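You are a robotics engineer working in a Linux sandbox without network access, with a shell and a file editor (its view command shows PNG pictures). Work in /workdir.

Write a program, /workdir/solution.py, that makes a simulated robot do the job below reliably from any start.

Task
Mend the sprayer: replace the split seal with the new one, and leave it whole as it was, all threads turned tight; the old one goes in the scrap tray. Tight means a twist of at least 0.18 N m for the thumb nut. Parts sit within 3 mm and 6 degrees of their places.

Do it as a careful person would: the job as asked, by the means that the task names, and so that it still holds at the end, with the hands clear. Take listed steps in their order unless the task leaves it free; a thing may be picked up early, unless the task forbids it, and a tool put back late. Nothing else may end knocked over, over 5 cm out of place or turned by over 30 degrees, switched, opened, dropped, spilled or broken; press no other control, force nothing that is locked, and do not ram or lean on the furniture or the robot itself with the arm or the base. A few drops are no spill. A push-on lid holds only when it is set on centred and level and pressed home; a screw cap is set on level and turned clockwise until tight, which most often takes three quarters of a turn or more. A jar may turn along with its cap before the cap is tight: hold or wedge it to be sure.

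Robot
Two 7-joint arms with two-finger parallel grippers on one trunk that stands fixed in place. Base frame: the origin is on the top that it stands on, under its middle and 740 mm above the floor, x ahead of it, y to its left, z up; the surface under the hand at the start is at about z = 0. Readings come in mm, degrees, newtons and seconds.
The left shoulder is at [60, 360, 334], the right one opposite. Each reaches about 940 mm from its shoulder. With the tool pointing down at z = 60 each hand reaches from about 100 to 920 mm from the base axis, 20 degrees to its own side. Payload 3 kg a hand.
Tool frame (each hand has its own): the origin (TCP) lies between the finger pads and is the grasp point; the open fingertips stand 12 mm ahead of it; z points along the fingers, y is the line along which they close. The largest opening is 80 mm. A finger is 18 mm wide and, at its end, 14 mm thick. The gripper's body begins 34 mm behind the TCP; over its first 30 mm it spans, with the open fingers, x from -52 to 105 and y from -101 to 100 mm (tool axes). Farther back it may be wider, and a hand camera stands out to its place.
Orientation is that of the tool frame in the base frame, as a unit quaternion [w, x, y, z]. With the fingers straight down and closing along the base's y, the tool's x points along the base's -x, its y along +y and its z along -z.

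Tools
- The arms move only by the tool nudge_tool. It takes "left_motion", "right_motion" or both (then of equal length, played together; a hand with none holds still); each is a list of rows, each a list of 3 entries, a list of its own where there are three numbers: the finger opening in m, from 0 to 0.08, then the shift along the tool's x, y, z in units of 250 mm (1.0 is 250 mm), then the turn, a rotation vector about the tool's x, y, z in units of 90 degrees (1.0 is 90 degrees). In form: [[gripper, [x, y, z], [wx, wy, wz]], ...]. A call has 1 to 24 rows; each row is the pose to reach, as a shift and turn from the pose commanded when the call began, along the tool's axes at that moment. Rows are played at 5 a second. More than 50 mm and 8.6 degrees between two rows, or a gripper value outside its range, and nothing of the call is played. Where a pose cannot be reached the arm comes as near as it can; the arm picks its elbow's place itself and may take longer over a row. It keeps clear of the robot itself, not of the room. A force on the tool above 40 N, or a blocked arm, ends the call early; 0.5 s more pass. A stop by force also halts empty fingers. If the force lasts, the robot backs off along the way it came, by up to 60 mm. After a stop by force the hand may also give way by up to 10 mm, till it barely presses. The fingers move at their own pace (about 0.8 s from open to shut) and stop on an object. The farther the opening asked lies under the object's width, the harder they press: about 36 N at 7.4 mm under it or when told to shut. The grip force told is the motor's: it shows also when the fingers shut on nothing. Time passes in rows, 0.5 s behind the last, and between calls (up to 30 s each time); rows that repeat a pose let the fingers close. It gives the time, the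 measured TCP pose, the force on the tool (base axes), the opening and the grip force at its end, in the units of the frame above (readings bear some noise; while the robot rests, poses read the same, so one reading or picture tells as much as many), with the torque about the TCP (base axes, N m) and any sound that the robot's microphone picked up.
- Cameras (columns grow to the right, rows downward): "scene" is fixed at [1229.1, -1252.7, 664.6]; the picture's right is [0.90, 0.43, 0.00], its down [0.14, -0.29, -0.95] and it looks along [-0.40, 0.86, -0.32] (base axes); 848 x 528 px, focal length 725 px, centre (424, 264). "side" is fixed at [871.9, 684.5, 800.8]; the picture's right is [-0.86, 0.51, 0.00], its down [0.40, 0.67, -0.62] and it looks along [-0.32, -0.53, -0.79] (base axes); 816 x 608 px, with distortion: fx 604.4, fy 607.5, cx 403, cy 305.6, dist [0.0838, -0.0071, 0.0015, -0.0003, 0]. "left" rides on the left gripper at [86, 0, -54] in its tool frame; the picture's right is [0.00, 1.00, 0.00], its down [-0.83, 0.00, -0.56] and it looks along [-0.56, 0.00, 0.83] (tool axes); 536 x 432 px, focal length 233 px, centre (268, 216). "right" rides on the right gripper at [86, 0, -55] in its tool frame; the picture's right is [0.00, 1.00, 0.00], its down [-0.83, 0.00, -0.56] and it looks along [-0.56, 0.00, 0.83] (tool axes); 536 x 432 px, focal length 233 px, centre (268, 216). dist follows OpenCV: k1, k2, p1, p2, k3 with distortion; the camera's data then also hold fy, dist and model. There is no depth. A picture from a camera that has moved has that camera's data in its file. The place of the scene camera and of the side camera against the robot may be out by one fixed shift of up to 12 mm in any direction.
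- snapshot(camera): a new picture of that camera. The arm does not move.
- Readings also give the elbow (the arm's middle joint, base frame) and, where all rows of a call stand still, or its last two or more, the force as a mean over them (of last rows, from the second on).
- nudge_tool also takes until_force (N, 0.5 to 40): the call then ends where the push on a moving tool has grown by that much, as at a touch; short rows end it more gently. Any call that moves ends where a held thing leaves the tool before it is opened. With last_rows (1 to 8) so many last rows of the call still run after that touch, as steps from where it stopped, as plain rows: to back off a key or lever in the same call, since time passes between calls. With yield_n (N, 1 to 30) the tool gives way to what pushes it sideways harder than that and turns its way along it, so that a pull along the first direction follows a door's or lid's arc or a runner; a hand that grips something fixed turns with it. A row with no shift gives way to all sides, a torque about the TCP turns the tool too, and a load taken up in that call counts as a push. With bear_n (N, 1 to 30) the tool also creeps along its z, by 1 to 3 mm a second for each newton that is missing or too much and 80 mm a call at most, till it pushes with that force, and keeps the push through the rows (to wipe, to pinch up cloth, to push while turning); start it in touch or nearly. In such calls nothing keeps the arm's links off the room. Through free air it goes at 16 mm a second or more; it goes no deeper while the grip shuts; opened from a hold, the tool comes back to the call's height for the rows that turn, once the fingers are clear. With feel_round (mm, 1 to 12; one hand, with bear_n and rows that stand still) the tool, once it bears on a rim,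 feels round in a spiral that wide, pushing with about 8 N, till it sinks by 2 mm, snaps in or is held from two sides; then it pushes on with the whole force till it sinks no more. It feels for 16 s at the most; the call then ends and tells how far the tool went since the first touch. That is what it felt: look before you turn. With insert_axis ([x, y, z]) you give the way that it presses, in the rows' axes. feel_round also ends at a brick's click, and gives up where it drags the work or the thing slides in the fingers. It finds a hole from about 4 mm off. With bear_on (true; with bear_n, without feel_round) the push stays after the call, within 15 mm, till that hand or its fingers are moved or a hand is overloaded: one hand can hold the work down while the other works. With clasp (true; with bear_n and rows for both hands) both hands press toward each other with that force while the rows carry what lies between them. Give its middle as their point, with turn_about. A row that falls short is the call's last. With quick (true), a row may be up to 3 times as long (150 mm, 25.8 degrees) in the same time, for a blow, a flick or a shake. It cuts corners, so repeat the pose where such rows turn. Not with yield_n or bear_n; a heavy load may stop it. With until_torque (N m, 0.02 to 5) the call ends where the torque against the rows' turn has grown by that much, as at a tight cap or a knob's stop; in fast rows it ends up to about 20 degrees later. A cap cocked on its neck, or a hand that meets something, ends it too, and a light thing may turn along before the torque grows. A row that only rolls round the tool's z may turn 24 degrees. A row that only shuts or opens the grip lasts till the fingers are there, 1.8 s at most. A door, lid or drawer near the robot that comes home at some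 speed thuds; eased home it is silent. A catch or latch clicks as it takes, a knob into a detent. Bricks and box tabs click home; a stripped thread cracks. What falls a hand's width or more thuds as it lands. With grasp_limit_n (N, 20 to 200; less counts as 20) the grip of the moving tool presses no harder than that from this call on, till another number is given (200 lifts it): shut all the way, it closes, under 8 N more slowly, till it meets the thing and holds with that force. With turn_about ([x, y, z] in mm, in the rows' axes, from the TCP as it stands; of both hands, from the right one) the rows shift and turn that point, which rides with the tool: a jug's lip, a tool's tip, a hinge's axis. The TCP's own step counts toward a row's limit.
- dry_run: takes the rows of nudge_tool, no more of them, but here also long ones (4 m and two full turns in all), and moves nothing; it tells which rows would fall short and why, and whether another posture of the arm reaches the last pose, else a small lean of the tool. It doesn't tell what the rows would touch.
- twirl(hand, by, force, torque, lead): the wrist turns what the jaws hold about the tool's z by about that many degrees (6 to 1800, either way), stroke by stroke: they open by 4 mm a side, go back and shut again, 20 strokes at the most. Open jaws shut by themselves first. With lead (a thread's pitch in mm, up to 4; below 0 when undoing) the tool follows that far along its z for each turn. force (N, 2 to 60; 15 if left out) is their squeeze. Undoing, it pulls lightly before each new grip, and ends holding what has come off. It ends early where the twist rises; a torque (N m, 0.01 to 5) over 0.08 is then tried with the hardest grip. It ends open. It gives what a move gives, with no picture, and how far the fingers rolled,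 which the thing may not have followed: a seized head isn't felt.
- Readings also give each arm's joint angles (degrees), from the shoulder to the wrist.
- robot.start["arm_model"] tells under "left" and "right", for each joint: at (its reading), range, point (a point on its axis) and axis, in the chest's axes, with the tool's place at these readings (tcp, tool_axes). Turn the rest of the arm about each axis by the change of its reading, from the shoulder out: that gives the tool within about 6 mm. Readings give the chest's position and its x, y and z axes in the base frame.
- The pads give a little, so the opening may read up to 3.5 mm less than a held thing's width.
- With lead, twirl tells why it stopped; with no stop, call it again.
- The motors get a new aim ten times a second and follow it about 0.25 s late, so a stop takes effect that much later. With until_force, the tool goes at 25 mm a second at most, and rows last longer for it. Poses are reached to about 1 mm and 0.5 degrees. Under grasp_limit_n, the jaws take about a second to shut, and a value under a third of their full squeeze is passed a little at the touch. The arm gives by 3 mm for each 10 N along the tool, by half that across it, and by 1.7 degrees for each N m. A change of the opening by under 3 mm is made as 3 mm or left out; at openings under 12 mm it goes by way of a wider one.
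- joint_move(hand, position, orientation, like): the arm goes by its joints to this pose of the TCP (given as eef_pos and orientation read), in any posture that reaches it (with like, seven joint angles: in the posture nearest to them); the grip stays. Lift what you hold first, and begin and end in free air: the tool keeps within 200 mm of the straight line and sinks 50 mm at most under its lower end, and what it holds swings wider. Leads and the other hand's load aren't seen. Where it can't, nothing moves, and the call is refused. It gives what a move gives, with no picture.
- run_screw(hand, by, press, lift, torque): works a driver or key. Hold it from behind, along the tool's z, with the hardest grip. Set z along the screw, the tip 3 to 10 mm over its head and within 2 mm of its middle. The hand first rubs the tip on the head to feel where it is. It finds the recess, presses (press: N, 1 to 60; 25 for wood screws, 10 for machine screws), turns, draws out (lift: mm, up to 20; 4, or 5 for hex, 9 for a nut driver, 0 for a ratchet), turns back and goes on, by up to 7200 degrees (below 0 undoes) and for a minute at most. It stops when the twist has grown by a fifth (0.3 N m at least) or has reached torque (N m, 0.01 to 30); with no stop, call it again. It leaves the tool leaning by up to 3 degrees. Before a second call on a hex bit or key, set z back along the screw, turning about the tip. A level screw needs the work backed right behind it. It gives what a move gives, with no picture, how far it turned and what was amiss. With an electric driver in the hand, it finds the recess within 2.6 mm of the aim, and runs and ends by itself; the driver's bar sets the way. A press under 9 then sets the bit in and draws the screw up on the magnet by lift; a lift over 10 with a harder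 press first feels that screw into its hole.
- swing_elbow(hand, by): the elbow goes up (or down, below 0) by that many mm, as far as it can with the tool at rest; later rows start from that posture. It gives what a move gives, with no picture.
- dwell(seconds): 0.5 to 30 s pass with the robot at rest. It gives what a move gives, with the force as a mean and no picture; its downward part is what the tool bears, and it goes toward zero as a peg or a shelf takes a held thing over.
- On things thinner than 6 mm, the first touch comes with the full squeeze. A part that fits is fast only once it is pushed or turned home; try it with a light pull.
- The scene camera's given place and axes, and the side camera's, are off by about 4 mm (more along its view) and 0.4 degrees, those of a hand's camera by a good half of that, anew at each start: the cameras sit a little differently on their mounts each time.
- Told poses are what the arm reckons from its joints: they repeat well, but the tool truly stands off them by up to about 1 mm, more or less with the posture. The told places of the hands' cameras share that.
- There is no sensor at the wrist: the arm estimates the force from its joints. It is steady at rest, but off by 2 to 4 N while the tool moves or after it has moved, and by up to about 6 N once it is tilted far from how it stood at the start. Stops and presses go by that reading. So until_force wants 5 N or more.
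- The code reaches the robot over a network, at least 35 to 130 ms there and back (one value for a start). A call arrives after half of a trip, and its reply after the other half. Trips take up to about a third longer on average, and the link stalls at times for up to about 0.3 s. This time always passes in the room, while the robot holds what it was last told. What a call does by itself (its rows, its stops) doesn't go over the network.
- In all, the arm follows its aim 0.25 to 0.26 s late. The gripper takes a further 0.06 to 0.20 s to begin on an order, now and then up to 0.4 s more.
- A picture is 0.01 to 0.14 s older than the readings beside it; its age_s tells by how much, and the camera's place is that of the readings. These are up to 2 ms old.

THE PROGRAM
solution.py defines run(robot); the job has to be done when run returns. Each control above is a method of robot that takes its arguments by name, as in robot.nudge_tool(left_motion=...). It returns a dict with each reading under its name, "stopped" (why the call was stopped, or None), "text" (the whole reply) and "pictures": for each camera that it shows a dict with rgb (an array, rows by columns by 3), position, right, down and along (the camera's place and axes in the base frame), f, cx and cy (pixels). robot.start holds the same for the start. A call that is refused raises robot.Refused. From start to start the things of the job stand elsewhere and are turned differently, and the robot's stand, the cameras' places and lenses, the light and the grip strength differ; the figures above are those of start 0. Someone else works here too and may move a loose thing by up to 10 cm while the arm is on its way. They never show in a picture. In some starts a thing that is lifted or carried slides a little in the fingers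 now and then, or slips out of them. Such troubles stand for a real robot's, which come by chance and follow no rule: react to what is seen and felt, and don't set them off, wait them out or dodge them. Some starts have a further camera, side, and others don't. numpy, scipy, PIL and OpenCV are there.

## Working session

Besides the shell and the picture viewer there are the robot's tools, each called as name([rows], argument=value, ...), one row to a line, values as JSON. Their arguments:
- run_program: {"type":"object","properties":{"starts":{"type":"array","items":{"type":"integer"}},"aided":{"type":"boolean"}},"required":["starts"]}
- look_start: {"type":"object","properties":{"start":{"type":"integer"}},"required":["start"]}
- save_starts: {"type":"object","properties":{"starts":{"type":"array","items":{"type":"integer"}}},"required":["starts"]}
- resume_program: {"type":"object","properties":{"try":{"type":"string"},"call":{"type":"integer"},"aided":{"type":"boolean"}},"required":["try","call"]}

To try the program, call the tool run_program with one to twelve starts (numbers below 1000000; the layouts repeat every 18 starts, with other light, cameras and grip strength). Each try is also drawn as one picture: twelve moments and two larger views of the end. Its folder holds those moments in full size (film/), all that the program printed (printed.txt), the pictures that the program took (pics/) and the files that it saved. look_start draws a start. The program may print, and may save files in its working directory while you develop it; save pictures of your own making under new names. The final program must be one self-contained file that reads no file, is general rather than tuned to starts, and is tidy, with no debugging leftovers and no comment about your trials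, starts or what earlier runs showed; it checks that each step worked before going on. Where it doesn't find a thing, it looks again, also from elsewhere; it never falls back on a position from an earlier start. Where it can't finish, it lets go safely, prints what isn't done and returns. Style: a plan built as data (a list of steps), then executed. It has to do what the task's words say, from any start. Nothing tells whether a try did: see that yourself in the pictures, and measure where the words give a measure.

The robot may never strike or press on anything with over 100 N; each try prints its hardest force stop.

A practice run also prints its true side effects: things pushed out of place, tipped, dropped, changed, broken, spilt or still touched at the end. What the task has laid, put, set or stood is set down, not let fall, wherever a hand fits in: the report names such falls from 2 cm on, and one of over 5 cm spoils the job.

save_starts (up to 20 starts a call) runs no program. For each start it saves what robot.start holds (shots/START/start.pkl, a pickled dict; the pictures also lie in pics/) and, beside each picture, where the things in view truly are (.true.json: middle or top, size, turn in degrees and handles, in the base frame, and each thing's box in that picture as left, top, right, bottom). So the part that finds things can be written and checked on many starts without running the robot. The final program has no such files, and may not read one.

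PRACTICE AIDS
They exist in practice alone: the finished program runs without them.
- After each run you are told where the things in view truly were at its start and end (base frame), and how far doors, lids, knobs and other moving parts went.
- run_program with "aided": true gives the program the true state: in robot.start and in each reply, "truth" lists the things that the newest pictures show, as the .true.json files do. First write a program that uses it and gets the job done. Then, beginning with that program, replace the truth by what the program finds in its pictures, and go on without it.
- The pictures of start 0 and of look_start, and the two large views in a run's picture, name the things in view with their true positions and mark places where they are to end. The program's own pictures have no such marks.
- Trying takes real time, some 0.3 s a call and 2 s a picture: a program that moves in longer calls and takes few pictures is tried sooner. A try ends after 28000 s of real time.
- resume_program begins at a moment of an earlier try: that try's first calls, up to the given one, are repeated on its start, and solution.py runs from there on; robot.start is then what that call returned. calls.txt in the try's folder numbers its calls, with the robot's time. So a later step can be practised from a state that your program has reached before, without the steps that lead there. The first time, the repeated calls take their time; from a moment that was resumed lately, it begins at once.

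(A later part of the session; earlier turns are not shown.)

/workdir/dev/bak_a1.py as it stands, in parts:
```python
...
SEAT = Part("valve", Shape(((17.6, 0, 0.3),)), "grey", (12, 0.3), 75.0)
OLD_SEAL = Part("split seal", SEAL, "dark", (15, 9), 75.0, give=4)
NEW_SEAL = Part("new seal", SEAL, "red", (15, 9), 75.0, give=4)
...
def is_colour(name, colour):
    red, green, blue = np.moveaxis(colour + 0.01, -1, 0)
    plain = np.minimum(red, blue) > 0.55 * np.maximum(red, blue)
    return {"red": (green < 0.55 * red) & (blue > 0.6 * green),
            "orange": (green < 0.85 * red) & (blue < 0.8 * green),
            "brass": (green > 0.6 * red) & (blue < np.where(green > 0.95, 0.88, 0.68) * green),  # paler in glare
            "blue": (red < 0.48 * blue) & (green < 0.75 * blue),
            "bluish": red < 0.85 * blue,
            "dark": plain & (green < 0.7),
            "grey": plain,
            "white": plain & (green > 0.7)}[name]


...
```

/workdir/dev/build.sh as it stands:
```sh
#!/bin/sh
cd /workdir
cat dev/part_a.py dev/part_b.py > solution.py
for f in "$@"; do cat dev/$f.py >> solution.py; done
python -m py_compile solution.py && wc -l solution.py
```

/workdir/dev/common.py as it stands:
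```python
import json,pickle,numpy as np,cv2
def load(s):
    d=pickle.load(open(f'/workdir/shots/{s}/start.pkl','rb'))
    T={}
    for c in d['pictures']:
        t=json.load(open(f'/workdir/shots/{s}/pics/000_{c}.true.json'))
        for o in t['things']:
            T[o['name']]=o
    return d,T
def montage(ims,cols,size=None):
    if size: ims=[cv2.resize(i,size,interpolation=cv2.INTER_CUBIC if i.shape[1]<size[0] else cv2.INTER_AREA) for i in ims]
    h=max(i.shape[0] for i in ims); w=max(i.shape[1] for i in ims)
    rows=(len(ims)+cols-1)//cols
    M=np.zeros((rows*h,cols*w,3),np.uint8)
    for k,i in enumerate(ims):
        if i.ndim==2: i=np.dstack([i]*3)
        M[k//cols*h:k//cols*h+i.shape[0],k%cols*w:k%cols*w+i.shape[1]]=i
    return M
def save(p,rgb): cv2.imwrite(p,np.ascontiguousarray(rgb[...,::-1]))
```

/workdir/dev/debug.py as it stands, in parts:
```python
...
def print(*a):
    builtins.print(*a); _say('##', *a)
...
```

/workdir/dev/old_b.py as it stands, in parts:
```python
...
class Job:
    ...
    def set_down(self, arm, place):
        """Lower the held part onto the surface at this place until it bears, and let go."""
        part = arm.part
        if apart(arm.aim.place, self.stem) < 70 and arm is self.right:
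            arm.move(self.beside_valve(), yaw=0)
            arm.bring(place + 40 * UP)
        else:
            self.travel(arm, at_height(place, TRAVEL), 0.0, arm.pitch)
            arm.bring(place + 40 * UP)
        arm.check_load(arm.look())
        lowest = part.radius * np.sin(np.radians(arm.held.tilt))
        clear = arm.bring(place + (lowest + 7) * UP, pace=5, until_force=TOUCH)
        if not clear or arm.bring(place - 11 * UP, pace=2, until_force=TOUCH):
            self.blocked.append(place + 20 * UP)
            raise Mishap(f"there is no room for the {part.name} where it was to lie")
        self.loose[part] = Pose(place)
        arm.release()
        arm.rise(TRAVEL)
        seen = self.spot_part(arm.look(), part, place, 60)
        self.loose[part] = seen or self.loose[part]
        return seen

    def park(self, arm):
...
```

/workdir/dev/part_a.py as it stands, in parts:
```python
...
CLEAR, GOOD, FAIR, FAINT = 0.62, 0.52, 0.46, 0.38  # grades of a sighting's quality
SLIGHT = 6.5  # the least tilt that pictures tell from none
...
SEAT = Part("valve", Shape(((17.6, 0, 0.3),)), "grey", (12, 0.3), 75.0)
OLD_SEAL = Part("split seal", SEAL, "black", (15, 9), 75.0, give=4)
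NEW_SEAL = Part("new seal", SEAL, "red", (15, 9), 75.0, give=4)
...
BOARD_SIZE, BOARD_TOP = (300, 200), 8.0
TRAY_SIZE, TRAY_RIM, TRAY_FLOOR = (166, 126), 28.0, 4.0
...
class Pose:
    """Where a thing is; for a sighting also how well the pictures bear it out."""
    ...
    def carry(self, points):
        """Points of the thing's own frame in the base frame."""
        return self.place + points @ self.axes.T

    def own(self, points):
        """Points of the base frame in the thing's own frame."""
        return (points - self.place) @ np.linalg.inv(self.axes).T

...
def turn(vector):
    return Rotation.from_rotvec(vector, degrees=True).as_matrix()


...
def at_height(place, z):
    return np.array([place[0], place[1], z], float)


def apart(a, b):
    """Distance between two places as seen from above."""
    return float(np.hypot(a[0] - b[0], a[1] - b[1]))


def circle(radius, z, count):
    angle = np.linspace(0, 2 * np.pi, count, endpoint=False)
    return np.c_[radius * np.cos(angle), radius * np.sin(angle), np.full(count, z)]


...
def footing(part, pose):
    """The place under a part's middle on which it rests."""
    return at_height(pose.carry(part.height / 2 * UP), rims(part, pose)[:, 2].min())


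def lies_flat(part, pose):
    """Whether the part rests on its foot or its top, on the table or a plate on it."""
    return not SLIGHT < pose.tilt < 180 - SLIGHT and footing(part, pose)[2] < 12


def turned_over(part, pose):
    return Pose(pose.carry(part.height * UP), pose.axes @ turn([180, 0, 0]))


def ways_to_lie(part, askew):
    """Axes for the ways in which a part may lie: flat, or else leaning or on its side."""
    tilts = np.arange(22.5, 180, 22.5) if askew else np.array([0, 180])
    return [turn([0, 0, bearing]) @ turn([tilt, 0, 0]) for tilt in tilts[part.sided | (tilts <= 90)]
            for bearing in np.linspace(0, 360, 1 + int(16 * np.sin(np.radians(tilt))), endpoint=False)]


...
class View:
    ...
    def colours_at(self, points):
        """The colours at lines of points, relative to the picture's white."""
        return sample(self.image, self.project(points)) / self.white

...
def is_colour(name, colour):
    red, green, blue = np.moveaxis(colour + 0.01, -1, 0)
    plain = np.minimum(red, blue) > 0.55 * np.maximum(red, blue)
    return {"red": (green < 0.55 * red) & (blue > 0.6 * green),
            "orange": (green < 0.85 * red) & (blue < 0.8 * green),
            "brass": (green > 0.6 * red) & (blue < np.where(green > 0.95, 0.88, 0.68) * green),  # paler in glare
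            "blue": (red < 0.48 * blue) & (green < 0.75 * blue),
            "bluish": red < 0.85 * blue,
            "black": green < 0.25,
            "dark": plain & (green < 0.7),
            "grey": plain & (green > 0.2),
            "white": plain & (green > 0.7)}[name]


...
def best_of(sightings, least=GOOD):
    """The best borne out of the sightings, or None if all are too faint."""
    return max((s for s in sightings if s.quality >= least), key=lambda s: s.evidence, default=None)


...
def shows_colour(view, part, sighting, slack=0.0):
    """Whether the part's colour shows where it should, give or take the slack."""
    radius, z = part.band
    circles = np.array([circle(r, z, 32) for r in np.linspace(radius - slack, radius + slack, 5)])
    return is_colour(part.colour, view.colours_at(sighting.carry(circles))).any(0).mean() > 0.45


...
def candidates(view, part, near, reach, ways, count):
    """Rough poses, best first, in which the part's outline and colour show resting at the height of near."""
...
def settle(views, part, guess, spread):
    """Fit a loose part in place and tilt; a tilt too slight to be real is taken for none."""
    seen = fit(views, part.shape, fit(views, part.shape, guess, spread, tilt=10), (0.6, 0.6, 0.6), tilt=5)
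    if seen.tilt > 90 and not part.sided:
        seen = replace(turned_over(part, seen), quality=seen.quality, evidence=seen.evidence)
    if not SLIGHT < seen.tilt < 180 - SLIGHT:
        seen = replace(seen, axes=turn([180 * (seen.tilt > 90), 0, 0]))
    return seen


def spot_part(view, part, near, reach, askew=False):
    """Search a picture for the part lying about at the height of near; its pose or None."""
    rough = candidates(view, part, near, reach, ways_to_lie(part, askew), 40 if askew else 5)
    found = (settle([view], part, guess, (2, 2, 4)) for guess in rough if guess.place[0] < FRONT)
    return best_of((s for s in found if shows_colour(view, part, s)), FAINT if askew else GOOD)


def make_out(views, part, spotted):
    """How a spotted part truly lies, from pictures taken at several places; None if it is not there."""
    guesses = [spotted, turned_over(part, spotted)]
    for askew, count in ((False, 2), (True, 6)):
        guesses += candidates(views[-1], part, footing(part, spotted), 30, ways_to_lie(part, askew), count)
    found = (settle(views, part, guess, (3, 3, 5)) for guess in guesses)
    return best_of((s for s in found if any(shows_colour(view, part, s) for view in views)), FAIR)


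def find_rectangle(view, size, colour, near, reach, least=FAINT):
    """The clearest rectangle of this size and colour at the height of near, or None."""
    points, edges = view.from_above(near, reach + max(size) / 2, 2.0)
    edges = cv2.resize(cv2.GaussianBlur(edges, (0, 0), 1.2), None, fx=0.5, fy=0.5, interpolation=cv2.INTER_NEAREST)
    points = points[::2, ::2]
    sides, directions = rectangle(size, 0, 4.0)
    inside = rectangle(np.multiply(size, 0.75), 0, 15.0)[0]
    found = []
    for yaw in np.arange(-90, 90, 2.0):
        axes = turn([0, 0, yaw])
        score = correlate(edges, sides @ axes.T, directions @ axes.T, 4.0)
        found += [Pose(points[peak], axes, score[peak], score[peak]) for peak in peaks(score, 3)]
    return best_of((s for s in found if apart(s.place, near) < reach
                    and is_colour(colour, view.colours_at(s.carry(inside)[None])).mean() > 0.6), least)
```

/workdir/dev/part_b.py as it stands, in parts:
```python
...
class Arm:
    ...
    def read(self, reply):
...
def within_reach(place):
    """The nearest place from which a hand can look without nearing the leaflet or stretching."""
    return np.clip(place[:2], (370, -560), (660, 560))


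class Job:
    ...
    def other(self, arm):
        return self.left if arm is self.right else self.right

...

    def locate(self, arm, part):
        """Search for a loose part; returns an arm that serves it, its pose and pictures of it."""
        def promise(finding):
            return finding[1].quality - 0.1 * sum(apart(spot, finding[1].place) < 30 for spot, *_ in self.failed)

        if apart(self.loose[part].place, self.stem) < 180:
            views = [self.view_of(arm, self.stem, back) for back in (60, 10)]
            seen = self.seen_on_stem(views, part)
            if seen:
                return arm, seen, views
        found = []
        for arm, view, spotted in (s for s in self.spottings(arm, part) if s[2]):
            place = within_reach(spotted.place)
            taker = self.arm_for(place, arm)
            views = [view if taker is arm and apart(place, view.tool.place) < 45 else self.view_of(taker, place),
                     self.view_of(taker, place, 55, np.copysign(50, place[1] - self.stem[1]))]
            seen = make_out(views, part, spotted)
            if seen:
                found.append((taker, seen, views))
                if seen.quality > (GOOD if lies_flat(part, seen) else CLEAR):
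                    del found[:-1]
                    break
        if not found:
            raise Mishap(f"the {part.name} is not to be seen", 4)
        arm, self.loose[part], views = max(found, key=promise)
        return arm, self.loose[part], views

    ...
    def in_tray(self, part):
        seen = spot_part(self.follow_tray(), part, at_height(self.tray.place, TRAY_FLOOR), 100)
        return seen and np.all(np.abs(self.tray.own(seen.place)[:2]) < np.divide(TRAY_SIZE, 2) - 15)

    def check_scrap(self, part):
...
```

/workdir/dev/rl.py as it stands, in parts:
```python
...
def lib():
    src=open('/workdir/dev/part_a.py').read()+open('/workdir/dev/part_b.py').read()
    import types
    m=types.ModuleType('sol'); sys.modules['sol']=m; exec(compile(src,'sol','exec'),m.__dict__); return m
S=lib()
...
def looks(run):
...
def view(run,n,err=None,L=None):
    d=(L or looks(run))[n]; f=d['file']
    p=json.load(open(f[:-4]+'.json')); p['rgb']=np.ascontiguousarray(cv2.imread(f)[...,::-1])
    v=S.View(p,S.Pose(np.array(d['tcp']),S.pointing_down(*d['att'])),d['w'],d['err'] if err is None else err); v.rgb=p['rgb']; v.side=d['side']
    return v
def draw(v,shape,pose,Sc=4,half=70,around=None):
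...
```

```bash
cd /workdir/dev; python - <<'E'
s=open('part_a.py').read()
a=s[s.index('def make_out'):s.index('def find_rectangle')]
b='''def make_out(views, part, spotted):
    """How a spotted part truly lies, from pictures taken at several places; None if it is not there."""
    def best(guesses):
        found = (settle(views, part, guess, (3, 3, 5)) for guess in guesses)
        return best_of((s for s in found if any(shows_colour(view, part, s) for view in views)), 0)

    near = footing(part, spotted)
    seen = best([spotted, turned_over(part, spotted)]
                + candidates(views[-1], part, near, 30, ways_to_lie(part, False), 2)
                + candidates(views[-1], part, near, 30, ways_to_lie(part, True), 6))
    for _ in range(2):
        if seen and seen.quality < CLEAR:  # it may lean otherwise than it seems
            seen = best([seen] + [tipped(part, seen, tip[:2]) for tip in circle(20, 0, 8)])
    return seen if seen and seen.quality > FAIR else None


'''
s=s.replace(a,b)
a=s[s.index('def turned_over'):s.index('def ways_to_lie')]
b='''def tipped(part, pose, by):
    """The pose turned about the part's middle by so much about its own x and y."""
    axes = pose.axes @ turn([*by, 0])
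    return replace(pose, place=pose.place + part.height / 2 * (pose.axes - axes)[:, 2], axes=axes)


def turned_over(part, pose):
    return tipped(part, pose, (180, 0))


'''
s=s.replace(a,b)
s=s.replace("seen = replace(turned_over(part, seen), quality=seen.quality, evidence=seen.evidence)","seen = turned_over(part, seen)")
open('part_a.py','w').write(s)
E
cat > t50.py <<'E'
from rl import *
import time,sys
S.FAIR=0
for run,T in (('027_start8',[504.84,-91.17,20.63]),('026_start8',[597,-129.2,21.3])):
    L=looks(run); seq=[]; sp=None; res=[]
    for l in open(f'/workdir/runs/{run}/log.txt'):
        m=re.match(r'\s+look (\d+)',l)
        if m: seq.append(int(m[1]))
        m=re.match(r'\s+spot_part spray face.*True: \[(.*?)\] tilt (\d+)',l)
        if m: sp=np.array(m[1].split(),float); n0=len(seq)
        if 'make_out spray face: None' in l and sp is not None and len(res)<16:
            ns=seq[n0:] if len(seq)-n0==2 else [min(seq[:n0],key=lambda n:S.apart(L[n]['tcp'],S.within_reach(sp))),seq[-1]]
            if run[:3]=='027' and not res: ns=[49,50]
            vs=[view(run,n,L=L) for n in ns]
            spotted=S.spot_part(vs[0],S.FACE,S.at_height(sp,4),30,True)
            r=spotted and S.make_out(vs,S.FACE,spotted)
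            res.append(f"{'T' if S.apart(sp,T)<20 else ''}{sp[:2].round().astype(int).tolist()}:{r and round(r.quality,2)}/{r and round(r.tilt)}")
    print(run,' '.join(res))
E
time python t50.py
```

```text
027_start8 T[505, -91]:0.53/92 [551, -224]:0.4/142 [575, 31]:None/None [605, 62]:None/None [303, -98]:0.26/133 [612, -60]:0.39/180 [546, -234]:None/None [455, -286]:None/None [719, -494]:0.29/160 [500, -638]:0.32/97 [418, -662]:0.3/111 [732, -472]:0.28/127 [467, 545]:0.21/104 [520, 568]:0.32/110 [378, 569]:0.27/115 [692, 568]:0.28/154
026_start8 [528, -176]:None/None [480, -172]:None/None [606, -379]:None/None [614, -33]:0.32/159 [575, 3]:0.23/162 [548, 30]:None/None [647, -180]:None/None [515, 12]:None/None [649, -382]:None/None [621, -390]:None/None [401, -314]:None/None [609, 227]:0.35/139 [308, 6]:0.24/124 [501, -639]:0.35/116 [429, -638]:0.38/137 [607, -638]:None/None
real	3m44.968s
user	3m36.934s
sys	0m10.301s
```

```bash
cd /workdir/dev; ./build.sh debug chaos toss
```

```text
1439 solution.py
```

run_program(starts=[8,10,11], aided=true)

```text
start 8: the program ran to its end; ended at 1281 s after 709 calls; force stops 0; side effects: none; picture: runs/028_start8/film.png
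truly, at the start (base frame, mm): spray valve middle [582.0, 8.0, 63.0], turned 85.0 degrees; new seal middle [462.0, -273.0, 21.0], turned 85.0 degrees; brass diffuser middle [585.0, 41.0, 89.0], turned 85.0 degrees; rubber bumper middle [585.0, 41.0, 101.0], turned 85.0 degrees; spray face middle [585.0, 41.0, 110.0], turned 85.0 degrees; thumb nut middle [585.0, 41.0, 126.0], turned 85.0 degrees; split seal middle [585.0, 41.0, 80.0], turned 85.0 degrees; spray scrap top [554.0, 278.0, 4.0], turned 107.0 degrees; white parts board middle [561.0, -282.0, 8.0], turned 85.0 degrees; scrap tray middle [554.0, 278.0, 14.0], turned 107.0 degrees; sprayer leaflet middle [208.0, 42.0, 133.0], turned 97.0 degrees
truly, at the end (base frame, mm): spray valve middle [582.0, 8.0, 63.0], turned 85.0 degrees; new seal middle [584.0, 41.0, 79.0], turned 83.0 degrees; brass diffuser middle [584.0, 41.0, 89.0], turned 123.0 degrees; rubber bumper middle [584.0, 41.0, 101.0], turned -128.0 degrees; spray face middle [584.0, 41.0, 110.0], turned 165.0 degrees; thumb nut middle [585.0, 41.0, 126.0], turned 99.0 degrees; split seal middle [554.0, 277.0, 9.0], turned -160.0 degrees; spray scrap top [554.0, 276.0, 4.0], turned 107.0 degrees; scrap tray middle [554.0, 276.0, 14.0], turned 107.0 degrees; white parts board middle [561.0, -282.0, 8.0], turned 85.0 degrees
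unscrew the thumb nut: the thumb nut slipped out of the fingers
  [toss spray face at [ 472. -166.  150.] pitch 75]
take off the spray face: the spray face slipped out of the fingers
  [toss bumper at [ 571. -227.  150.] pitch 65]
take off the bumper: the bumper slipped out of the fingers
take off the diffuser: the right hand did not get where it was sent
put the split seal in the scrap tray: the split seal does not lie in the tray
put the split seal in the scrap tray: the split seal does not lie in the tray
put the split seal in the scrap tray: the split seal does not lie in the tray
put the split seal in the scrap tray: the split seal does not lie in the tray
put the split seal in the scrap tray: the split seal does not lie in the tray
put on the diffuser: the diffuser slipped out of the fingers
see that the split seal is still in the tray: the split seal does not lie in the tray
Done: the sprayer has its new seal, the thumb nut is tight, the old seal is in the tray.

start 10: the program ran to its end; ended at 1393 s after 773 calls; force stops 0; side effects: none; picture: runs/028_start10/film.png
truly, at the start (base frame, mm): spray valve middle [513.0, 53.0, 63.0], turned 90.0 degrees; new seal middle [420.0, -238.0, 21.0], turned 90.0 degrees; brass diffuser middle [513.0, 87.0, 89.0], turned 90.0 degrees; rubber bumper middle [513.0, 87.0, 101.0], turned 90.0 degrees; spray face middle [513.0, 87.0, 110.0], turned 90.0 degrees; thumb nut middle [513.0, 87.0, 126.0], turned 90.0 degrees; split seal middle [513.0, 87.0, 80.0], turned 90.0 degrees; spray scrap top [511.0, 339.0, 4.0], turned 76.0 degrees; scrap tray middle [511.0, 339.0, 14.0], turned 76.0 degrees; white parts board middle [520.0, -237.0, 8.0], turned 90.0 degrees; sprayer leaflet middle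 [183.0, 30.0, 133.0], turned 91.0 degrees
truly, at the end (base frame, mm): spray valve middle [513.0, 53.0, 63.0], turned 91.0 degrees; new seal middle [512.0, 87.0, 79.0], turned 95.0 degrees; brass diffuser middle [512.0, 86.0, 89.0], turned 147.0 degrees; rubber bumper middle [512.0, 87.0, 101.0], turned -149.0 degrees; spray face middle [512.0, 87.0, 110.0], turned 106.0 degrees; thumb nut middle [512.0, 87.0, 126.0], turned -32.0 degrees; split seal middle [513.0, 340.0, 9.0], turned 6.0 degrees; spray scrap top [513.0, 340.0, 4.0], turned 76.0 degrees; scrap tray middle [513.0, 340.0, 14.0], turned 76.0 degrees; white parts board middle [520.0, -237.0, 8.0], turned 90.0 degrees
  [toss thumb nut at [529. -57. 150.] pitch 85]
unscrew the thumb nut: the thumb nut slipped out of the fingers
  [toss spray face at [536. -77. 150.] pitch 65]
take off the spray face: the spray face slipped out of the fingers
  [toss bumper at [ 567. -168.  150.] pitch 75]
take off the bumper: the bumper slipped out of the fingers
  [toss diffuser at [ 506. -149.  150.] pitch 85]
take off the diffuser: the diffuser slipped out of the fingers
see that the split seal is still in the tray: the split seal does not lie in the tray
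see that the split seal is still in the tray: the split seal does not lie in the tray
see that the split seal is still in the tray: the split seal does not lie in the tray
see that the split seal is still in the tray: the split seal does not lie in the tray
see that the split seal is still in the tray: the split seal does not lie in the tray
see that the split seal is still in the tray: the split seal does not lie in the tray
see that the split seal is still in the tray: the split seal does not lie in the tray
see that the split seal is still in the tray: the split seal does not lie in the tray
see that the split seal is still in the tray: the split seal does not lie in the tray
see that the split seal is still in the tray: the split seal does not lie in the tray
Not done: see that the split seal is still in the tray.

start 11: the program ran to its end; ended at 735 s after 447 calls; force stops 0; side effects: spray seal split was dropped, not set down; picture: runs/028_start11/film.png
truly, at the start (base frame, mm): spray valve middle [533.0, 8.0, 63.0], turned 94.0 degrees; new seal middle [461.0, -289.0, 21.0], turned 94.0 degrees; brass diffuser middle [530.0, 41.0, 89.0], turned 94.0 degrees; rubber bumper middle [530.0, 41.0, 101.0], turned 94.0 degrees; spray face middle [530.0, 41.0, 110.0], turned 94.0 degrees; thumb nut middle [530.0, 41.0, 126.0], turned 94.0 degrees; split seal middle [530.0, 41.0, 80.0], turned 94.0 degrees; spray scrap top [607.0, 311.0, 4.0], turned 62.0 degrees; white parts board middle [560.0, -281.0, 8.0], turned 94.0 degrees; scrap tray middle [607.0, 311.0, 14.0], turned 62.0 degrees
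truly, at the end (base frame, mm): spray valve middle [533.0, 8.0, 63.0], turned 95.0 degrees; new seal middle [461.0, -289.0, 21.0], turned 94.0 degrees; brass diffuser middle [548.0, -332.0, 14.0], turned 95.0 degrees; rubber bumper middle [588.0, -192.0, 15.0], turned -99.0 degrees; spray face middle [620.0, -271.0, 17.0], turned -140.0 degrees; thumb nut middle [542.0, -239.0, 16.0], turned -87.0 degrees; split seal middle [602.0, -292.0, 29.0], turned -67.0 degrees; spray scrap top [609.0, 311.0, 4.0], turned 62.0 degrees; scrap tray middle [609.0, 311.0, 14.0], turned 62.0 degrees; white parts board middle [560.0, -281.0, 8.0], turned 94.0 degrees
unscrew the thumb nut: the right hand did not get where it was sent
  [toss spray face at [ 509. -197.  150.] pitch 55]
take off the spray face: the spray face slipped out of the fingers
  [toss bumper at [ 548. -182.  150.] pitch 85]
take off the bumper: the bumper slipped out of the fingers
take off the diffuser: the right hand did not get where it was sent
put the split seal in the scrap tray: the split seal does not lie in the tray
put the split seal in the scrap tray: the split seal does not lie in the tray
put the split seal in the scrap tray: the split seal does not lie in the tray
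put the split seal in the scrap tray: the split seal does not lie in the tray
put the split seal in the scrap tray: the split seal does not lie in the tray
put the split seal in the scrap tray: the split seal does not lie in the tray
put the split seal in the scrap tray: the split seal does not lie in the tray
put the split seal in the scrap tray: the split seal does not lie in the tray
put the split seal in the scrap tray: the split seal is no longer where it was
  [toss split seal at [ 549. -156.  150.] pitch 65]
put the split seal in the scrap tray: the split seal slipped out of the fingers
Not done: put the split seal in the scrap tray; put on the new seal; put on the diffuser; put on the bumper; put on the spray face; screw the thumb nut tight; see that the split seal is still in the tray.
```

```bash
cd /workdir/dev; cat > t51.py <<'E'
from rl import *
ims=[]
for run,T in (('028_start8',[554,277,4.]),('028_start10',[513,340,4.]),('028_start11',[609,311,4.])):
    L=looks(run); last=None;k=0
    for l in open(f'/workdir/runs/{run}/log.txt'):
        m=re.match(r'\s+look (\d+)',l)
        if m: last=int(m[1])
        if 'spot_part split seal' in l and 'None' in l and k<2:
            k+=1; v=view(run,last,L=L); s=S.settle([v],S.OLD_SEAL,S.Pose(np.array(T)),(3,3,2))
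            c=v.colours_at(s.carry(S.circle(15,9,32))[None])[0]
            print(run,l.strip()[:70],s.place,round(s.quality,2),np.median(c,0),v.white)
            ims.append(draw(v,S.OLD_SEAL.shape,s,Sc=2,half=100))
save('/workdir/out/edge.png',montage(ims,3))
E
python t51.py
```

```text
028_start8 spot_part split seal near [554.7 276.2   4. ] askew False: None (0.5s) [555.43 277.46   2.62] 0.87 [0.22 0.25 0.26] [183.27 185.   191.99]
028_start8 spot_part split seal near [552.7 278.2   4. ] askew False: None (0.5s) [553.48 278.83   2.61] 0.88 [0.23 0.25 0.26] [194.02 196.83 204.33]
028_start10 spot_part split seal near [510.9 340.1   4. ] askew False: None (0.2s) [509.88 337.96   2.76] 0.86 [0.25 0.27 0.28] [192.5  177.23 178.48]
028_start10 spot_part split seal near [509.3 338.4   4. ] askew False: None (0.4s) [509.44 337.71   3.09] 0.87 [0.25 0.28 0.29] [192.54 173.94 174.5 ]
028_start11 spot_part split seal near [610.8 312.4   4. ] askew False: None (0.3s) [608.94 310.2    2.93] 0.88 [0.25 0.26 0.27] [209.08 199.71 192.5 ]
028_start11 spot_part split seal near [608.8 310.4   4. ] askew False: None (0.3s) [610.27 311.84   2.69] 0.87 [0.26 0.27 0.27] [212.17 203.11 195.64]
```

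View /workdir/out/edge.png

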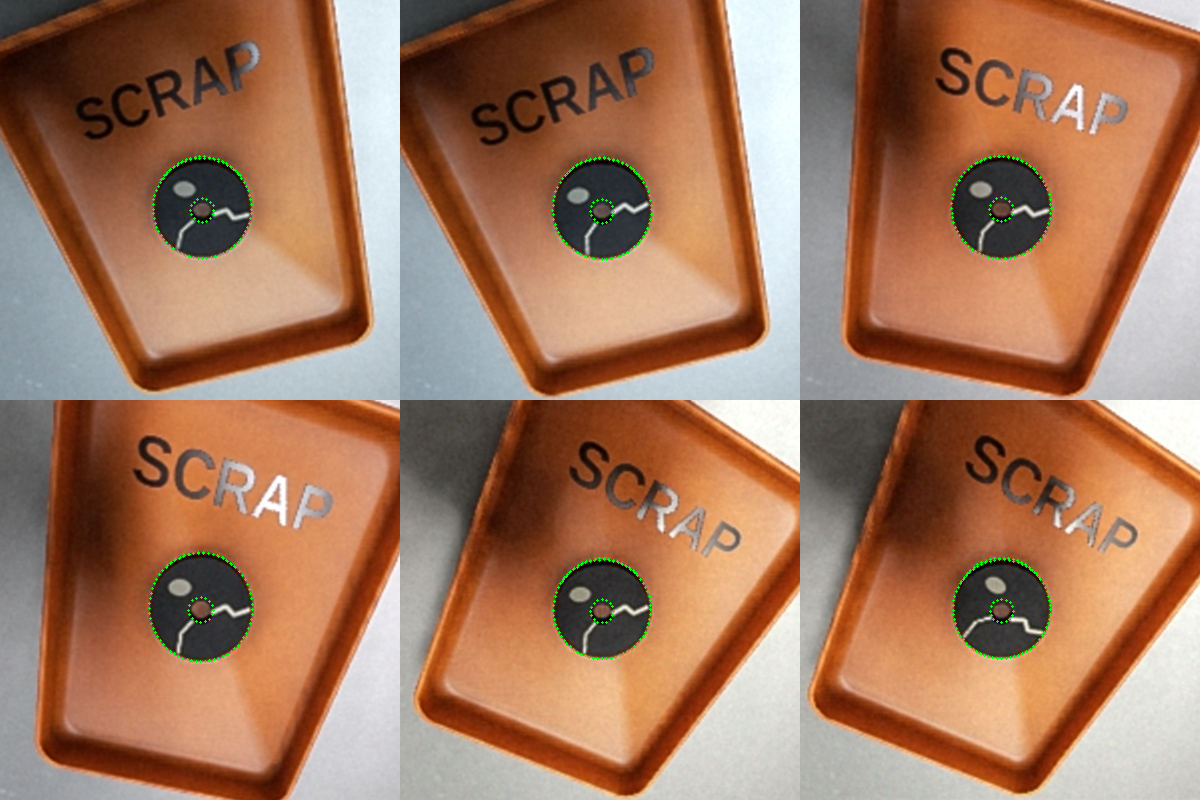

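```bash
cd /workdir/dev; python - <<'E'
def edit(f,pairs):
    s=open(f).read()
    for a,b in pairs:
        assert s.count(a)==1,a
        s=s.replace(a,b)
    open(f,'w').write(s)
edit('part_a.py',[
('''            "black": green < 0.25,
''',''),
('''            "grey": plain & (green > 0.2),
''','''            "grey": plain,
'''),
('SEAL, "black"','SEAL, "dark"'),
])
edit('part_b.py',[
('''            if seen:
                found.append((taker, seen, views))
''','''            if seen and not self.is_another(views, part, seen):
                found.append((taker, seen, views))
'''),
('''    def locate(self, arm, part):
''','''    def is_another(self, views, part, seen):
        """Whether the sighting is of a part of like size that was left there and still shows."""
        alike = [other for other, pose in self.loose.items()
                 if other is not part and abs(other.radius - part.radius) < 4 and apart(pose.place, seen.place) < 20]
        found = [(other, settle(views, other, self.loose[other], (4, 4, 1))) for other in alike]
        return any(s.quality > GOOD and shows_colour(views[-1], other, s) for other, s in found)

    def locate(self, arm, part):
'''),
('''        return seen and np.all(np.abs(self.tray.own(seen.place)[:2]) < np.divide(TRAY_SIZE, 2) - 15)
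''','''        self.loose[part] = seen or self.loose[part]
        return seen and np.all(np.abs(self.tray.own(seen.place)[:2]) < np.divide(TRAY_SIZE, 2) - 15)
'''),
])
E
cat > t52.py <<'E'
from rl import *
run='026_start8'; L=looks(run)
vs=[view(run,n,L=L) for n in (322,323)]
j=object.__new__(S.Job); j.loose={S.OLD_SEAL:S.Pose(np.array([503,82,5.]))}
sp=S.spot_part(vs[0],S.FACE,np.array([500,84,4.]),100); s=S.make_out(vs,S.FACE,sp)
print(s.place,s.quality,j.is_another(vs,S.FACE,s),S.settle(vs,S.OLD_SEAL,j.loose[S.OLD_SEAL],(4,4,1)).quality)
E
python t52.py; cd ../runs; for r in 028_start8 028_start10 028_start11; do grep -c "      look" $r/log.txt; grep -n "make_out" $r/log.txt | grep -v "tilt 0 " | grep -v None | cut -c1-120 | head -12; done
```

```text
[500.97  84.35  15.  ] 0.7538020534205172 True 0.7488379867806184
185
157:      make_out spray face: [515.3 -89.1  17.3] tilt 180 q 0.77 e 89 axis [ 0. -0. -1.] (3.2s)
729:      make_out spray face: [515.2 -89.2  17.9] tilt 180 q 0.77 e 88 axis [ 0. -0. -1.] (3.0s)
737:      make_out spray face: [514.6 -88.7  17.5] tilt 180 q 0.77 e 135 axis [ 0. -0. -1.] (4.0s)
769:      make_out spray face: [ 543.3 -329.9   24.6] tilt 180 q 0.88 e 113 axis [ 0. -0. -1.] (3.1s)
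777:      make_out spray face: [ 543.3 -329.8   24.9] tilt 180 q 0.86 e 162 axis [ 0. -0. -1.] (4.6s)
209
130:      make_out thumb nut: [572.6 -58.5  17.3] tilt 180 q 0.91 e 99 axis [ 0. -0. -1.] (2.1s)
242:      make_out diffuser: [ 484.5 -128.3    5.7] tilt 19 q 0.92 e 117 axis [0.  0.3 0.9] (2.2s)
250:      make_out diffuser: [ 484.8 -128.     4.3] tilt 18 q 0.91 e 116 axis [0.  0.3 1. ] (2.2s)
258:      make_out diffuser: [ 484.8 -127.8    5.5] tilt 17 q 0.87 e 160 axis [0.  0.3 1. ] (2.9s)
543:      make_out thumb nut: [571.8 -58.8  19.1] tilt 180 q 0.91 e 98 axis [ 0. -0. -1.] (2.1s)
551:      make_out thumb nut: [573.3 -58.3  16.1] tilt 180 q 0.84 e 128 axis [ 0. -0. -1.] (2.8s)
914:      make_out split seal: [512.2 337.    3.1] tilt 7 q 0.86 e 109 axis [-0.1  0.1  1. ] (2.4s)
1117:      make_out split seal: [510.9 336.3   3.5] tilt 7 q 0.85 e 105 axis [-0.1  0.1  1. ] (2.4s)
1181:      make_out split seal: [512.  337.4   3.8] tilt 7 q 0.86 e 108 axis [-0.1  0.1  1. ] (2.3s)
1245:      make_out split seal: [511.5 338.3   3.4] tilt 7 q 0.85 e 105 axis [-0.1  0.1  1. ] (2.6s)
109
309:      make_out split seal: [608.  309.8   3.1] tilt 7 q 0.84 e 104 axis [-0.1  0.   1. ] (2.3s)
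360:      make_out split seal: [609.9 311.5   2.7] tilt 7 q 0.83 e 108 axis [-0.1  0.   1. ] (2.6s)
411:      make_out split seal: [609.2 310.    3. ] tilt 7 q 0.83 e 108 axis [-0.1  0.   1. ] (2.4s)
513:      make_out split seal: [607.7 309.    3.7] tilt 7 q 0.83 e 101 axis [-0.1  0.1  1. ] (2.4s)
615:      make_out split seal: [608.  309.6   3.3] tilt 7 q 0.84 e 104 axis [-0.1  0.1  1. ] (2.6s)
666:      make_out split seal: [609.8 310.6   4.7] tilt 13 q 0.85 e 106 axis [-0.   0.2  1. ] (2.4s)
674:      make_out split seal: [611.5 312.3   4. ] tilt 18 q 0.55 e 60 axis [-0.3 -0.1  1. ] (8.8s)
701:      make_out split seal: [594.3 336.5   5.6] tilt 13 q 0.75 e 82 axis [-0.   0.2  1. ] (2.4s)
```

```bash
cd /workdir/runs; grep -H "make_out" 02[0-8]*/log.txt | grep -E "tilt ([1-9]|1[0-4]|16[6-9]|17[0-9]) " | grep -v "split seal" | cut -c1-110 | head; echo; sed -n '737,768p' 028_start8/log.txt | grep -v "TRUE\|look" | cut -c1-150 | head -14; echo; sed -n '666,700p' 028_start11/log.txt | grep "TRUE\|fit\|##" | cut -c1-150 | uniq | head
```

```text
022_start0/log.txt:      make_out bumper: [514.2 124.6  26. ] tilt 167 q 0.89 e 136 axis [ 0.2  0.1 -1. ] (3.9
022_start0/log.txt:      make_out bumper: [514.3 124.7  26.7] tilt 171 q 0.89 e 137 axis [ 0.2  0.  -1. ] (3.4
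022_start0/log.txt:      make_out bumper: [514.2 124.7  26.9] tilt 170 q 0.90 e 138 axis [ 0.2  0.1 -1. ] (4.4
022_start0/log.txt:      make_out bumper: [514.3 124.6  25.9] tilt 170 q 0.90 e 139 axis [ 0.2  0.1 -1. ] (4.6
022_start0/log.txt:      make_out bumper: [509.5 123.9  24. ] tilt 172 q 0.91 e 145 axis [ 0.1 -0.  -1. ] (4.7
022_start1/log.txt:      make_out thumb nut: [443.5 -30.1   2.9] tilt 8 q 0.70 e 49 axis [-0.1  0.1  1. ] (1.9
022_start1/log.txt:      make_out thumb nut: [440.7 -29.9   6.6] tilt 8 q 0.69 e 47 axis [0.1 0.1 1. ] (2.0s)
022_start1/log.txt:      make_out thumb nut: [443.1 -31.1   2.7] tilt 14 q 0.68 e 47 axis [-0.   0.2  1. ] (2.
022_start1/log.txt:      make_out thumb nut: [443.7 -30.1   3.6] tilt 11 q 0.69 e 48 axis [-0.   0.2  1. ] (2.
022_start1/log.txt:      make_out thumb nut: [443.3 -29.8   3. ] tilt 11 q 0.68 e 47 axis [-0.   0.2  1. ] (2.

      make_out spray face: [514.6 -88.7  17.5] tilt 180 q 0.77 e 135 axis [ 0. -0. -1.] (4.0s)
      fit confirm n1 r21 [514.6 -88.7  17.5] -> [514.6 -88.8  17.5] tilt 180 q 0.77 e 47
 712.5 r nudge aim [510.6 -92.7  39.7] [ 45 -15   0] err [-0.1  0.5  0.3] w 60.0/0.1 F [-0.5  1.4  0.9] q [ 9 13 15]  
 714.8 r nudge aim [514.6 -88.7  18.5] [ 45 -15   0] err [-0.1  0.5 -0.4] w 60.0/0.0 F [0.  0.8 1.6] q [12 10 16]  
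      fit confirm n1 r21 [514.6 -88.7  17.5] -> [515.2 -87.9  17.5] tilt 180 q 0.66 e 36
 716.2 r nudge aim [514.6 -88.5  18.3] [ 45 -15   0] err [ 0.   0.3 -0.1] w 40.2/32.8 F [0.1 0.7 1.6] q [12 10 16]  
 718.1 r nudge aim [508.2 -94.8  52.1] [ 45 -15   0] err [-0.2  0.   0.3] w 40.2/33.3 F [-0.7  1.3 -0.4] q [ 5 17 13]  
      check_load [-0.6 -0.6  0.9] tilt 15 q 0.60 e 0 square False (1.8s)
      can_reach (array([ 543.5, -329.6,   18. ]), 0, -15) True (0.0s)
 721.3 r nudge aim [508.1 -94.8 165. ] [ 45 -15   0] err [0.3 0.5 0.1] w 40.2/33.1 F [-1.2  0.3 -0.6] q [-22  49  -5]  
 723.2 r nudge aim [ 543.5 -329.6  165. ] [0 0 0] err [ 0.2 -0.4  0.3] w 40.2/32.8 F [0.2 0.7 0.5] q [-32  35   8]  
 724.4 r nudge aim [ 543.6 -329.8  165.1] [  0 -15   0] err [-0.5  0.5  0.4] w 40.2/32.7 F [-0.4  0.6  0.5] q [-32  34  12]  
 725.6 r nudge aim [ 542.7 -329.    61.1] [  0 -15   0] err [0.3 0.4 0.5] w 40.2/32.6 F [-0.1  0.7  0.2] q [-11   6  49]  
      check_load [-1.2  0.   1.1] tilt 15 q 0.76 e 0 square False (0.1s)

      TRUE split seal [595.0, 337.0, 9.0] tilt 0
      fit confirm n1 r22.5 [611.5 312.3   6.9] -> [611.3 314.    6.9] tilt 18 q 0.03 e -44
## put the split seal in the scrap tray: the split seal is no longer where it was
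      TRUE split seal [595.0, 337.0, 9.0] tilt 0
```

```bash
cd /workdir/runs; grep -h "make_out" 02[0-8]*/log.txt | grep "tilt 0 " | grep -v "new seal" | sed 's/.*make_out \(.*\): \[\(.*\)\] tilt.*/\2/' | awk '{printf "%d\n",$NF+0.5}' | sort -n | uniq -c | tr '\n' ';'; cd ../dev; python - <<'E'
s=open('part_a.py').read()
s=s.replace("    return not SLIGHT < pose.tilt < 180 - SLIGHT and footing(part, pose)[2] < 12\n","    return not 20 < pose.tilt < 160 and footing(part, pose)[2] < BOARD_TOP + 6\n")
open('part_a.py','w').write(s)
E
./build.sh debug chaos toss
```

```text
      2 -2;      1 -1;     14 0;      5 1;      2 2;     14 3;     26 4;      6 5;     17 6;     50 7;     49 8;      4 9;      1 12;      2 112;      1 114;      3 115;      4 116;      4 117;      1 118;1446 solution.py
```

run_program(starts=[11,12,13], aided=true)

```text
start 11: the program ran to its end; ended at 806 s after 381 calls; force stops 0; side effects: none; picture: runs/029_start11/film.png
truly, at the start (base frame, mm): spray valve middle [533.0, 8.0, 63.0], turned 94.0 degrees; new seal middle [461.0, -289.0, 21.0], turned 94.0 degrees; brass diffuser middle [530.0, 41.0, 89.0], turned 94.0 degrees; rubber bumper middle [530.0, 41.0, 101.0], turned 94.0 degrees; spray face middle [530.0, 41.0, 110.0], turned 94.0 degrees; thumb nut middle [530.0, 41.0, 126.0], turned 94.0 degrees; split seal middle [530.0, 41.0, 80.0], turned 94.0 degrees; spray scrap top [607.0, 311.0, 4.0], turned 62.0 degrees; white parts board middle [560.0, -281.0, 8.0], turned 94.0 degrees; scrap tray middle [607.0, 311.0, 14.0], turned 62.0 degrees
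truly, at the end (base frame, mm): spray valve middle [533.0, 8.0, 63.0], turned 95.0 degrees; new seal middle [530.0, 42.0, 79.0], turned 94.0 degrees; brass diffuser middle [530.0, 42.0, 89.0], turned 93.0 degrees; rubber bumper middle [530.0, 41.0, 101.0], turned -104.0 degrees; spray face middle [530.0, 41.0, 110.0], turned -98.0 degrees; thumb nut middle [530.0, 41.0, 126.0], turned 43.0 degrees; split seal middle [608.0, 309.0, 9.0], turned 95.0 degrees; spray scrap top [607.0, 311.0, 4.0], turned 62.0 degrees; scrap tray middle [607.0, 311.0, 14.0], turned 62.0 degrees; white parts board middle [560.0, -281.0, 8.0], turned 94.0 degrees
unscrew the thumb nut: the right hand did not get where it was sent
  [toss spray face at [ 509. -197.  150.] pitch 55]
take off the spray face: the spray face slipped out of the fingers
  [toss bumper at [ 548. -182.  150.] pitch 85]
take off the bumper: the bumper slipped out of the fingers
take off the diffuser: the right hand did not get where it was sent
Done: the sprayer has its new seal, the thumb nut is tight, the old seal is in the tray.

start 12: the program ran to its end; ended at 937 s after 403 calls; force stops 0; side effects: none; picture: runs/029_start12/film.png
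truly, at the start (base frame, mm): spray valve middle [527.0, -48.0, 63.0], turned 86.0 degrees; new seal middle [413.0, -331.0, 21.0], turned 86.0 degrees; brass diffuser middle [530.0, -14.0, 89.0], turned 86.0 degrees; rubber bumper middle [530.0, -14.0, 101.0], turned 86.0 degrees; spray face middle [530.0, -14.0, 110.0], turned 86.0 degrees; thumb nut middle [530.0, -14.0, 126.0], turned 86.0 degrees; split seal middle [530.0, -14.0, 80.0], turned 86.0 degrees; spray scrap top [570.0, 331.0, 4.0], turned 108.0 degrees; scrap tray middle [570.0, 331.0, 14.0], turned 108.0 degrees; white parts board middle [513.0, -338.0, 8.0], turned 86.0 degrees
truly, at the end (base frame, mm): spray valve middle [527.0, -48.0, 63.0], turned 86.0 degrees; new seal middle [529.0, -15.0, 79.0], turned 70.0 degrees; brass diffuser middle [529.0, -14.0, 89.0], turned -146.0 degrees; rubber bumper middle [529.0, -14.0, 101.0], turned -67.0 degrees; spray face middle [530.0, -14.0, 110.0], turned 177.0 degrees; thumb nut middle [530.0, -14.0, 126.0], turned 104.0 degrees; split seal middle [568.0, 330.0, 9.0], turned 86.0 degrees; spray scrap top [570.0, 331.0, 4.0], turned 108.0 degrees; white parts board middle [513.0, -338.0, 8.0], turned 86.0 degrees; scrap tray middle [570.0, 331.0, 14.0], turned 108.0 degrees
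  [toss thumb nut at [ 484. -293.  150.] pitch 75]
unscrew the thumb nut: the thumb nut slipped out of the fingers
  [toss spray face at [ 513. -344.  150.] pitch 55]
take off the spray face: the spray face slipped out of the fingers
  [toss bumper at [ 513. -386.  150.] pitch 65]
take off the bumper: the bumper slipped out of the fingers
  [toss diffuser at [ 569. -377.  150.] pitch 65]
take off the diffuser: the diffuser slipped out of the fingers
Done: the sprayer has its new seal, the thumb nut is tight, the old seal is in the tray.

start 13: the program ran to its end; ended at 4316 s after 948 calls; force stops 0; side effects: spray face on the floor; picture: runs/029_start13/film.png
truly, at the start (base frame, mm): spray valve middle [556.0, 43.0, 63.0], turned 79.0 degrees; new seal middle [405.0, -223.0, 21.0], turned 79.0 degrees; brass diffuser middle [562.0, 75.0, 89.0], turned 79.0 degrees; rubber bumper middle [562.0, 75.0, 101.0], turned 79.0 degrees; spray face middle [562.0, 75.0, 110.0], turned 79.0 degrees; thumb nut middle [562.0, 75.0, 126.0], turned 79.0 degrees; split seal middle [562.0, 75.0, 80.0], turned 79.0 degrees; spray scrap top [581.0, 335.0, 4.0], turned 97.0 degrees; scrap tray middle [581.0, 335.0, 14.0], turned 97.0 degrees; white parts board middle [503.0, -243.0, 8.0], turned 79.0 degrees
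truly, at the end (base frame, mm): spray valve middle [556.0, 43.0, 63.0], turned 79.0 degrees; new seal middle [405.0, -223.0, 21.0], turned 79.0 degrees; brass diffuser middle [562.0, 75.0, 90.0], turned 79.0 degrees; rubber bumper middle [562.0, 75.0, 102.0], turned 79.0 degrees; spray face middle [1185.0, -1201.0, -731.0], turned -155.0 degrees; thumb nut middle [490.0, -192.0, 16.0], turned 104.0 degrees; split seal middle [562.0, 75.0, 80.0], turned 79.0 degrees; spray scrap top [581.0, 335.0, 4.0], turned 97.0 degrees; scrap tray middle [581.0, 335.0, 14.0], turned 97.0 degrees; white parts board middle [503.0, -243.0, 8.0], turned 79.0 degrees
  [toss thumb nut at [516. -70. 150.] pitch 55]
unscrew the thumb nut: the thumb nut slipped out of the fingers
  [toss spray face at [ 567. -297.  150.] pitch 65]
take off the spray face: the spray face slipped out of the fingers
take off the spray face: the spray face is no longer where it was
take off the spray face: the spray face is not to be seen
take off the spray face: the spray face is not to be seen
Not done: take off the spray face; take off the bumper; take off the diffuser; put the split seal in the scrap tray; put on the new seal; put on the diffuser; put on the bumper; put on the spray face; screw the thumb nut tight; see that the split seal is still in the tray.
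```

```bash
cd /workdir/runs/029_start13; n=$(grep -n "toss spray face" log.txt | cut -d: -f1); tail -n +$n log.txt | grep  "TRUE\|make_out\|##\|confirm" | grep -v "None" | uniq | cut -c1-130 | head -14
```

```text
##   [toss spray face at [ 567. -297.  150.] pitch 65]
## take off the spray face: the spray face slipped out of the fingers
      TRUE spray face [1185.0, -1201.0, -731.0] tilt 180
      make_out spray face: [ 491.3 -190.8    9.3] tilt 136 q 0.46 e 21 axis [-0.6  0.3 -0.7] (7.4s)
      TRUE spray face [1185.0, -1201.0, -731.0] tilt 180
      make_out spray face: [ 489.9 -191.2   16.9] tilt 146 q 0.47 e 23 axis [-0.5  0.1 -0.8] (6.0s)
      TRUE spray face [1185.0, -1201.0, -731.0] tilt 180
      fit confirm n1 r21 [ 489.9 -191.2   19.6] -> [ 488.2 -190.3   19.6] tilt 146 q -0.03 e -57
## take off the spray face: the spray face is no longer where it was
      TRUE spray face [1185.0, -1201.0, -731.0] tilt 180
      make_out spray face: [ 491.  -190.8   13.5] tilt 143 q 0.47 e 22 axis [-0.6  0.2 -0.8] (6.2s)
      TRUE spray face [1185.0, -1201.0, -731.0] tilt 180
## take off the spray face: the spray face is not to be seen
      TRUE spray face [1185.0, -1201.0, -731.0] tilt 180
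```

```bash
cd /workdir/dev; python - <<'E'
s=open('part_b.py').read()
a=s[s.index('    def is_another'):s.index('    def locate')]
b='''    def is_another(self, views, part, seen):
        """Whether the sighting is rather of another part, which was left there and still shows."""
        for other, pose in self.loose.items():
            doubtful = abs(other.radius - part.radius) < 4 or seen.quality < GOOD
            if other is not part and doubtful and apart(pose.place, seen.place) < 20:
                rival = settle(views, other, pose, (4, 4, 1))
                if rival.quality > GOOD and shows_colour(views[-1], other, rival):
                    return True
        return False

'''
open('part_b.py','w').write(s.replace(a,b))
E
./build.sh; cd ..; awk 'length>120{print FILENAME": "FNR": "length}' solution.py; python - <<'E'
import ast,re,collections
src=open('/workdir/solution.py').read(); t=ast.parse(src)
names=collections.Counter(re.findall(r'[A-Za-z_]\w*',src))
defs=set()
for n in ast.walk(t):
    if isinstance(n,(ast.FunctionDef,ast.ClassDef)): defs.add(n.name)
    if isinstance(n,ast.Name) and isinstance(n.ctx,ast.Store): defs.add(n.id)
    if isinstance(n,ast.Attribute) and isinstance(n.ctx,ast.Store): defs.add(n.attr)
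    if isinstance(n,ast.alias): defs.add(n.asname or n.name)
    if isinstance(n,ast.arg): defs.add(n.arg)
print([d for d in defs if names[d]<2])
for f in ast.walk(t):
    if isinstance(f,ast.FunctionDef):
        used={n.id for n in ast.walk(f) if isinstance(n,ast.Name) and isinstance(n.ctx,ast.Load)}
        st={n.id for n in ast.walk(f) if isinstance(n,ast.Name) and isinstance(n.ctx,ast.Store)}|{a.arg for a in f.args.args}
        u=st-used-{'_','self'}
        if u: print(f.name,u)
E
```

```text
1334 solution.py
solution.py: 897: 121
['__add__']
```

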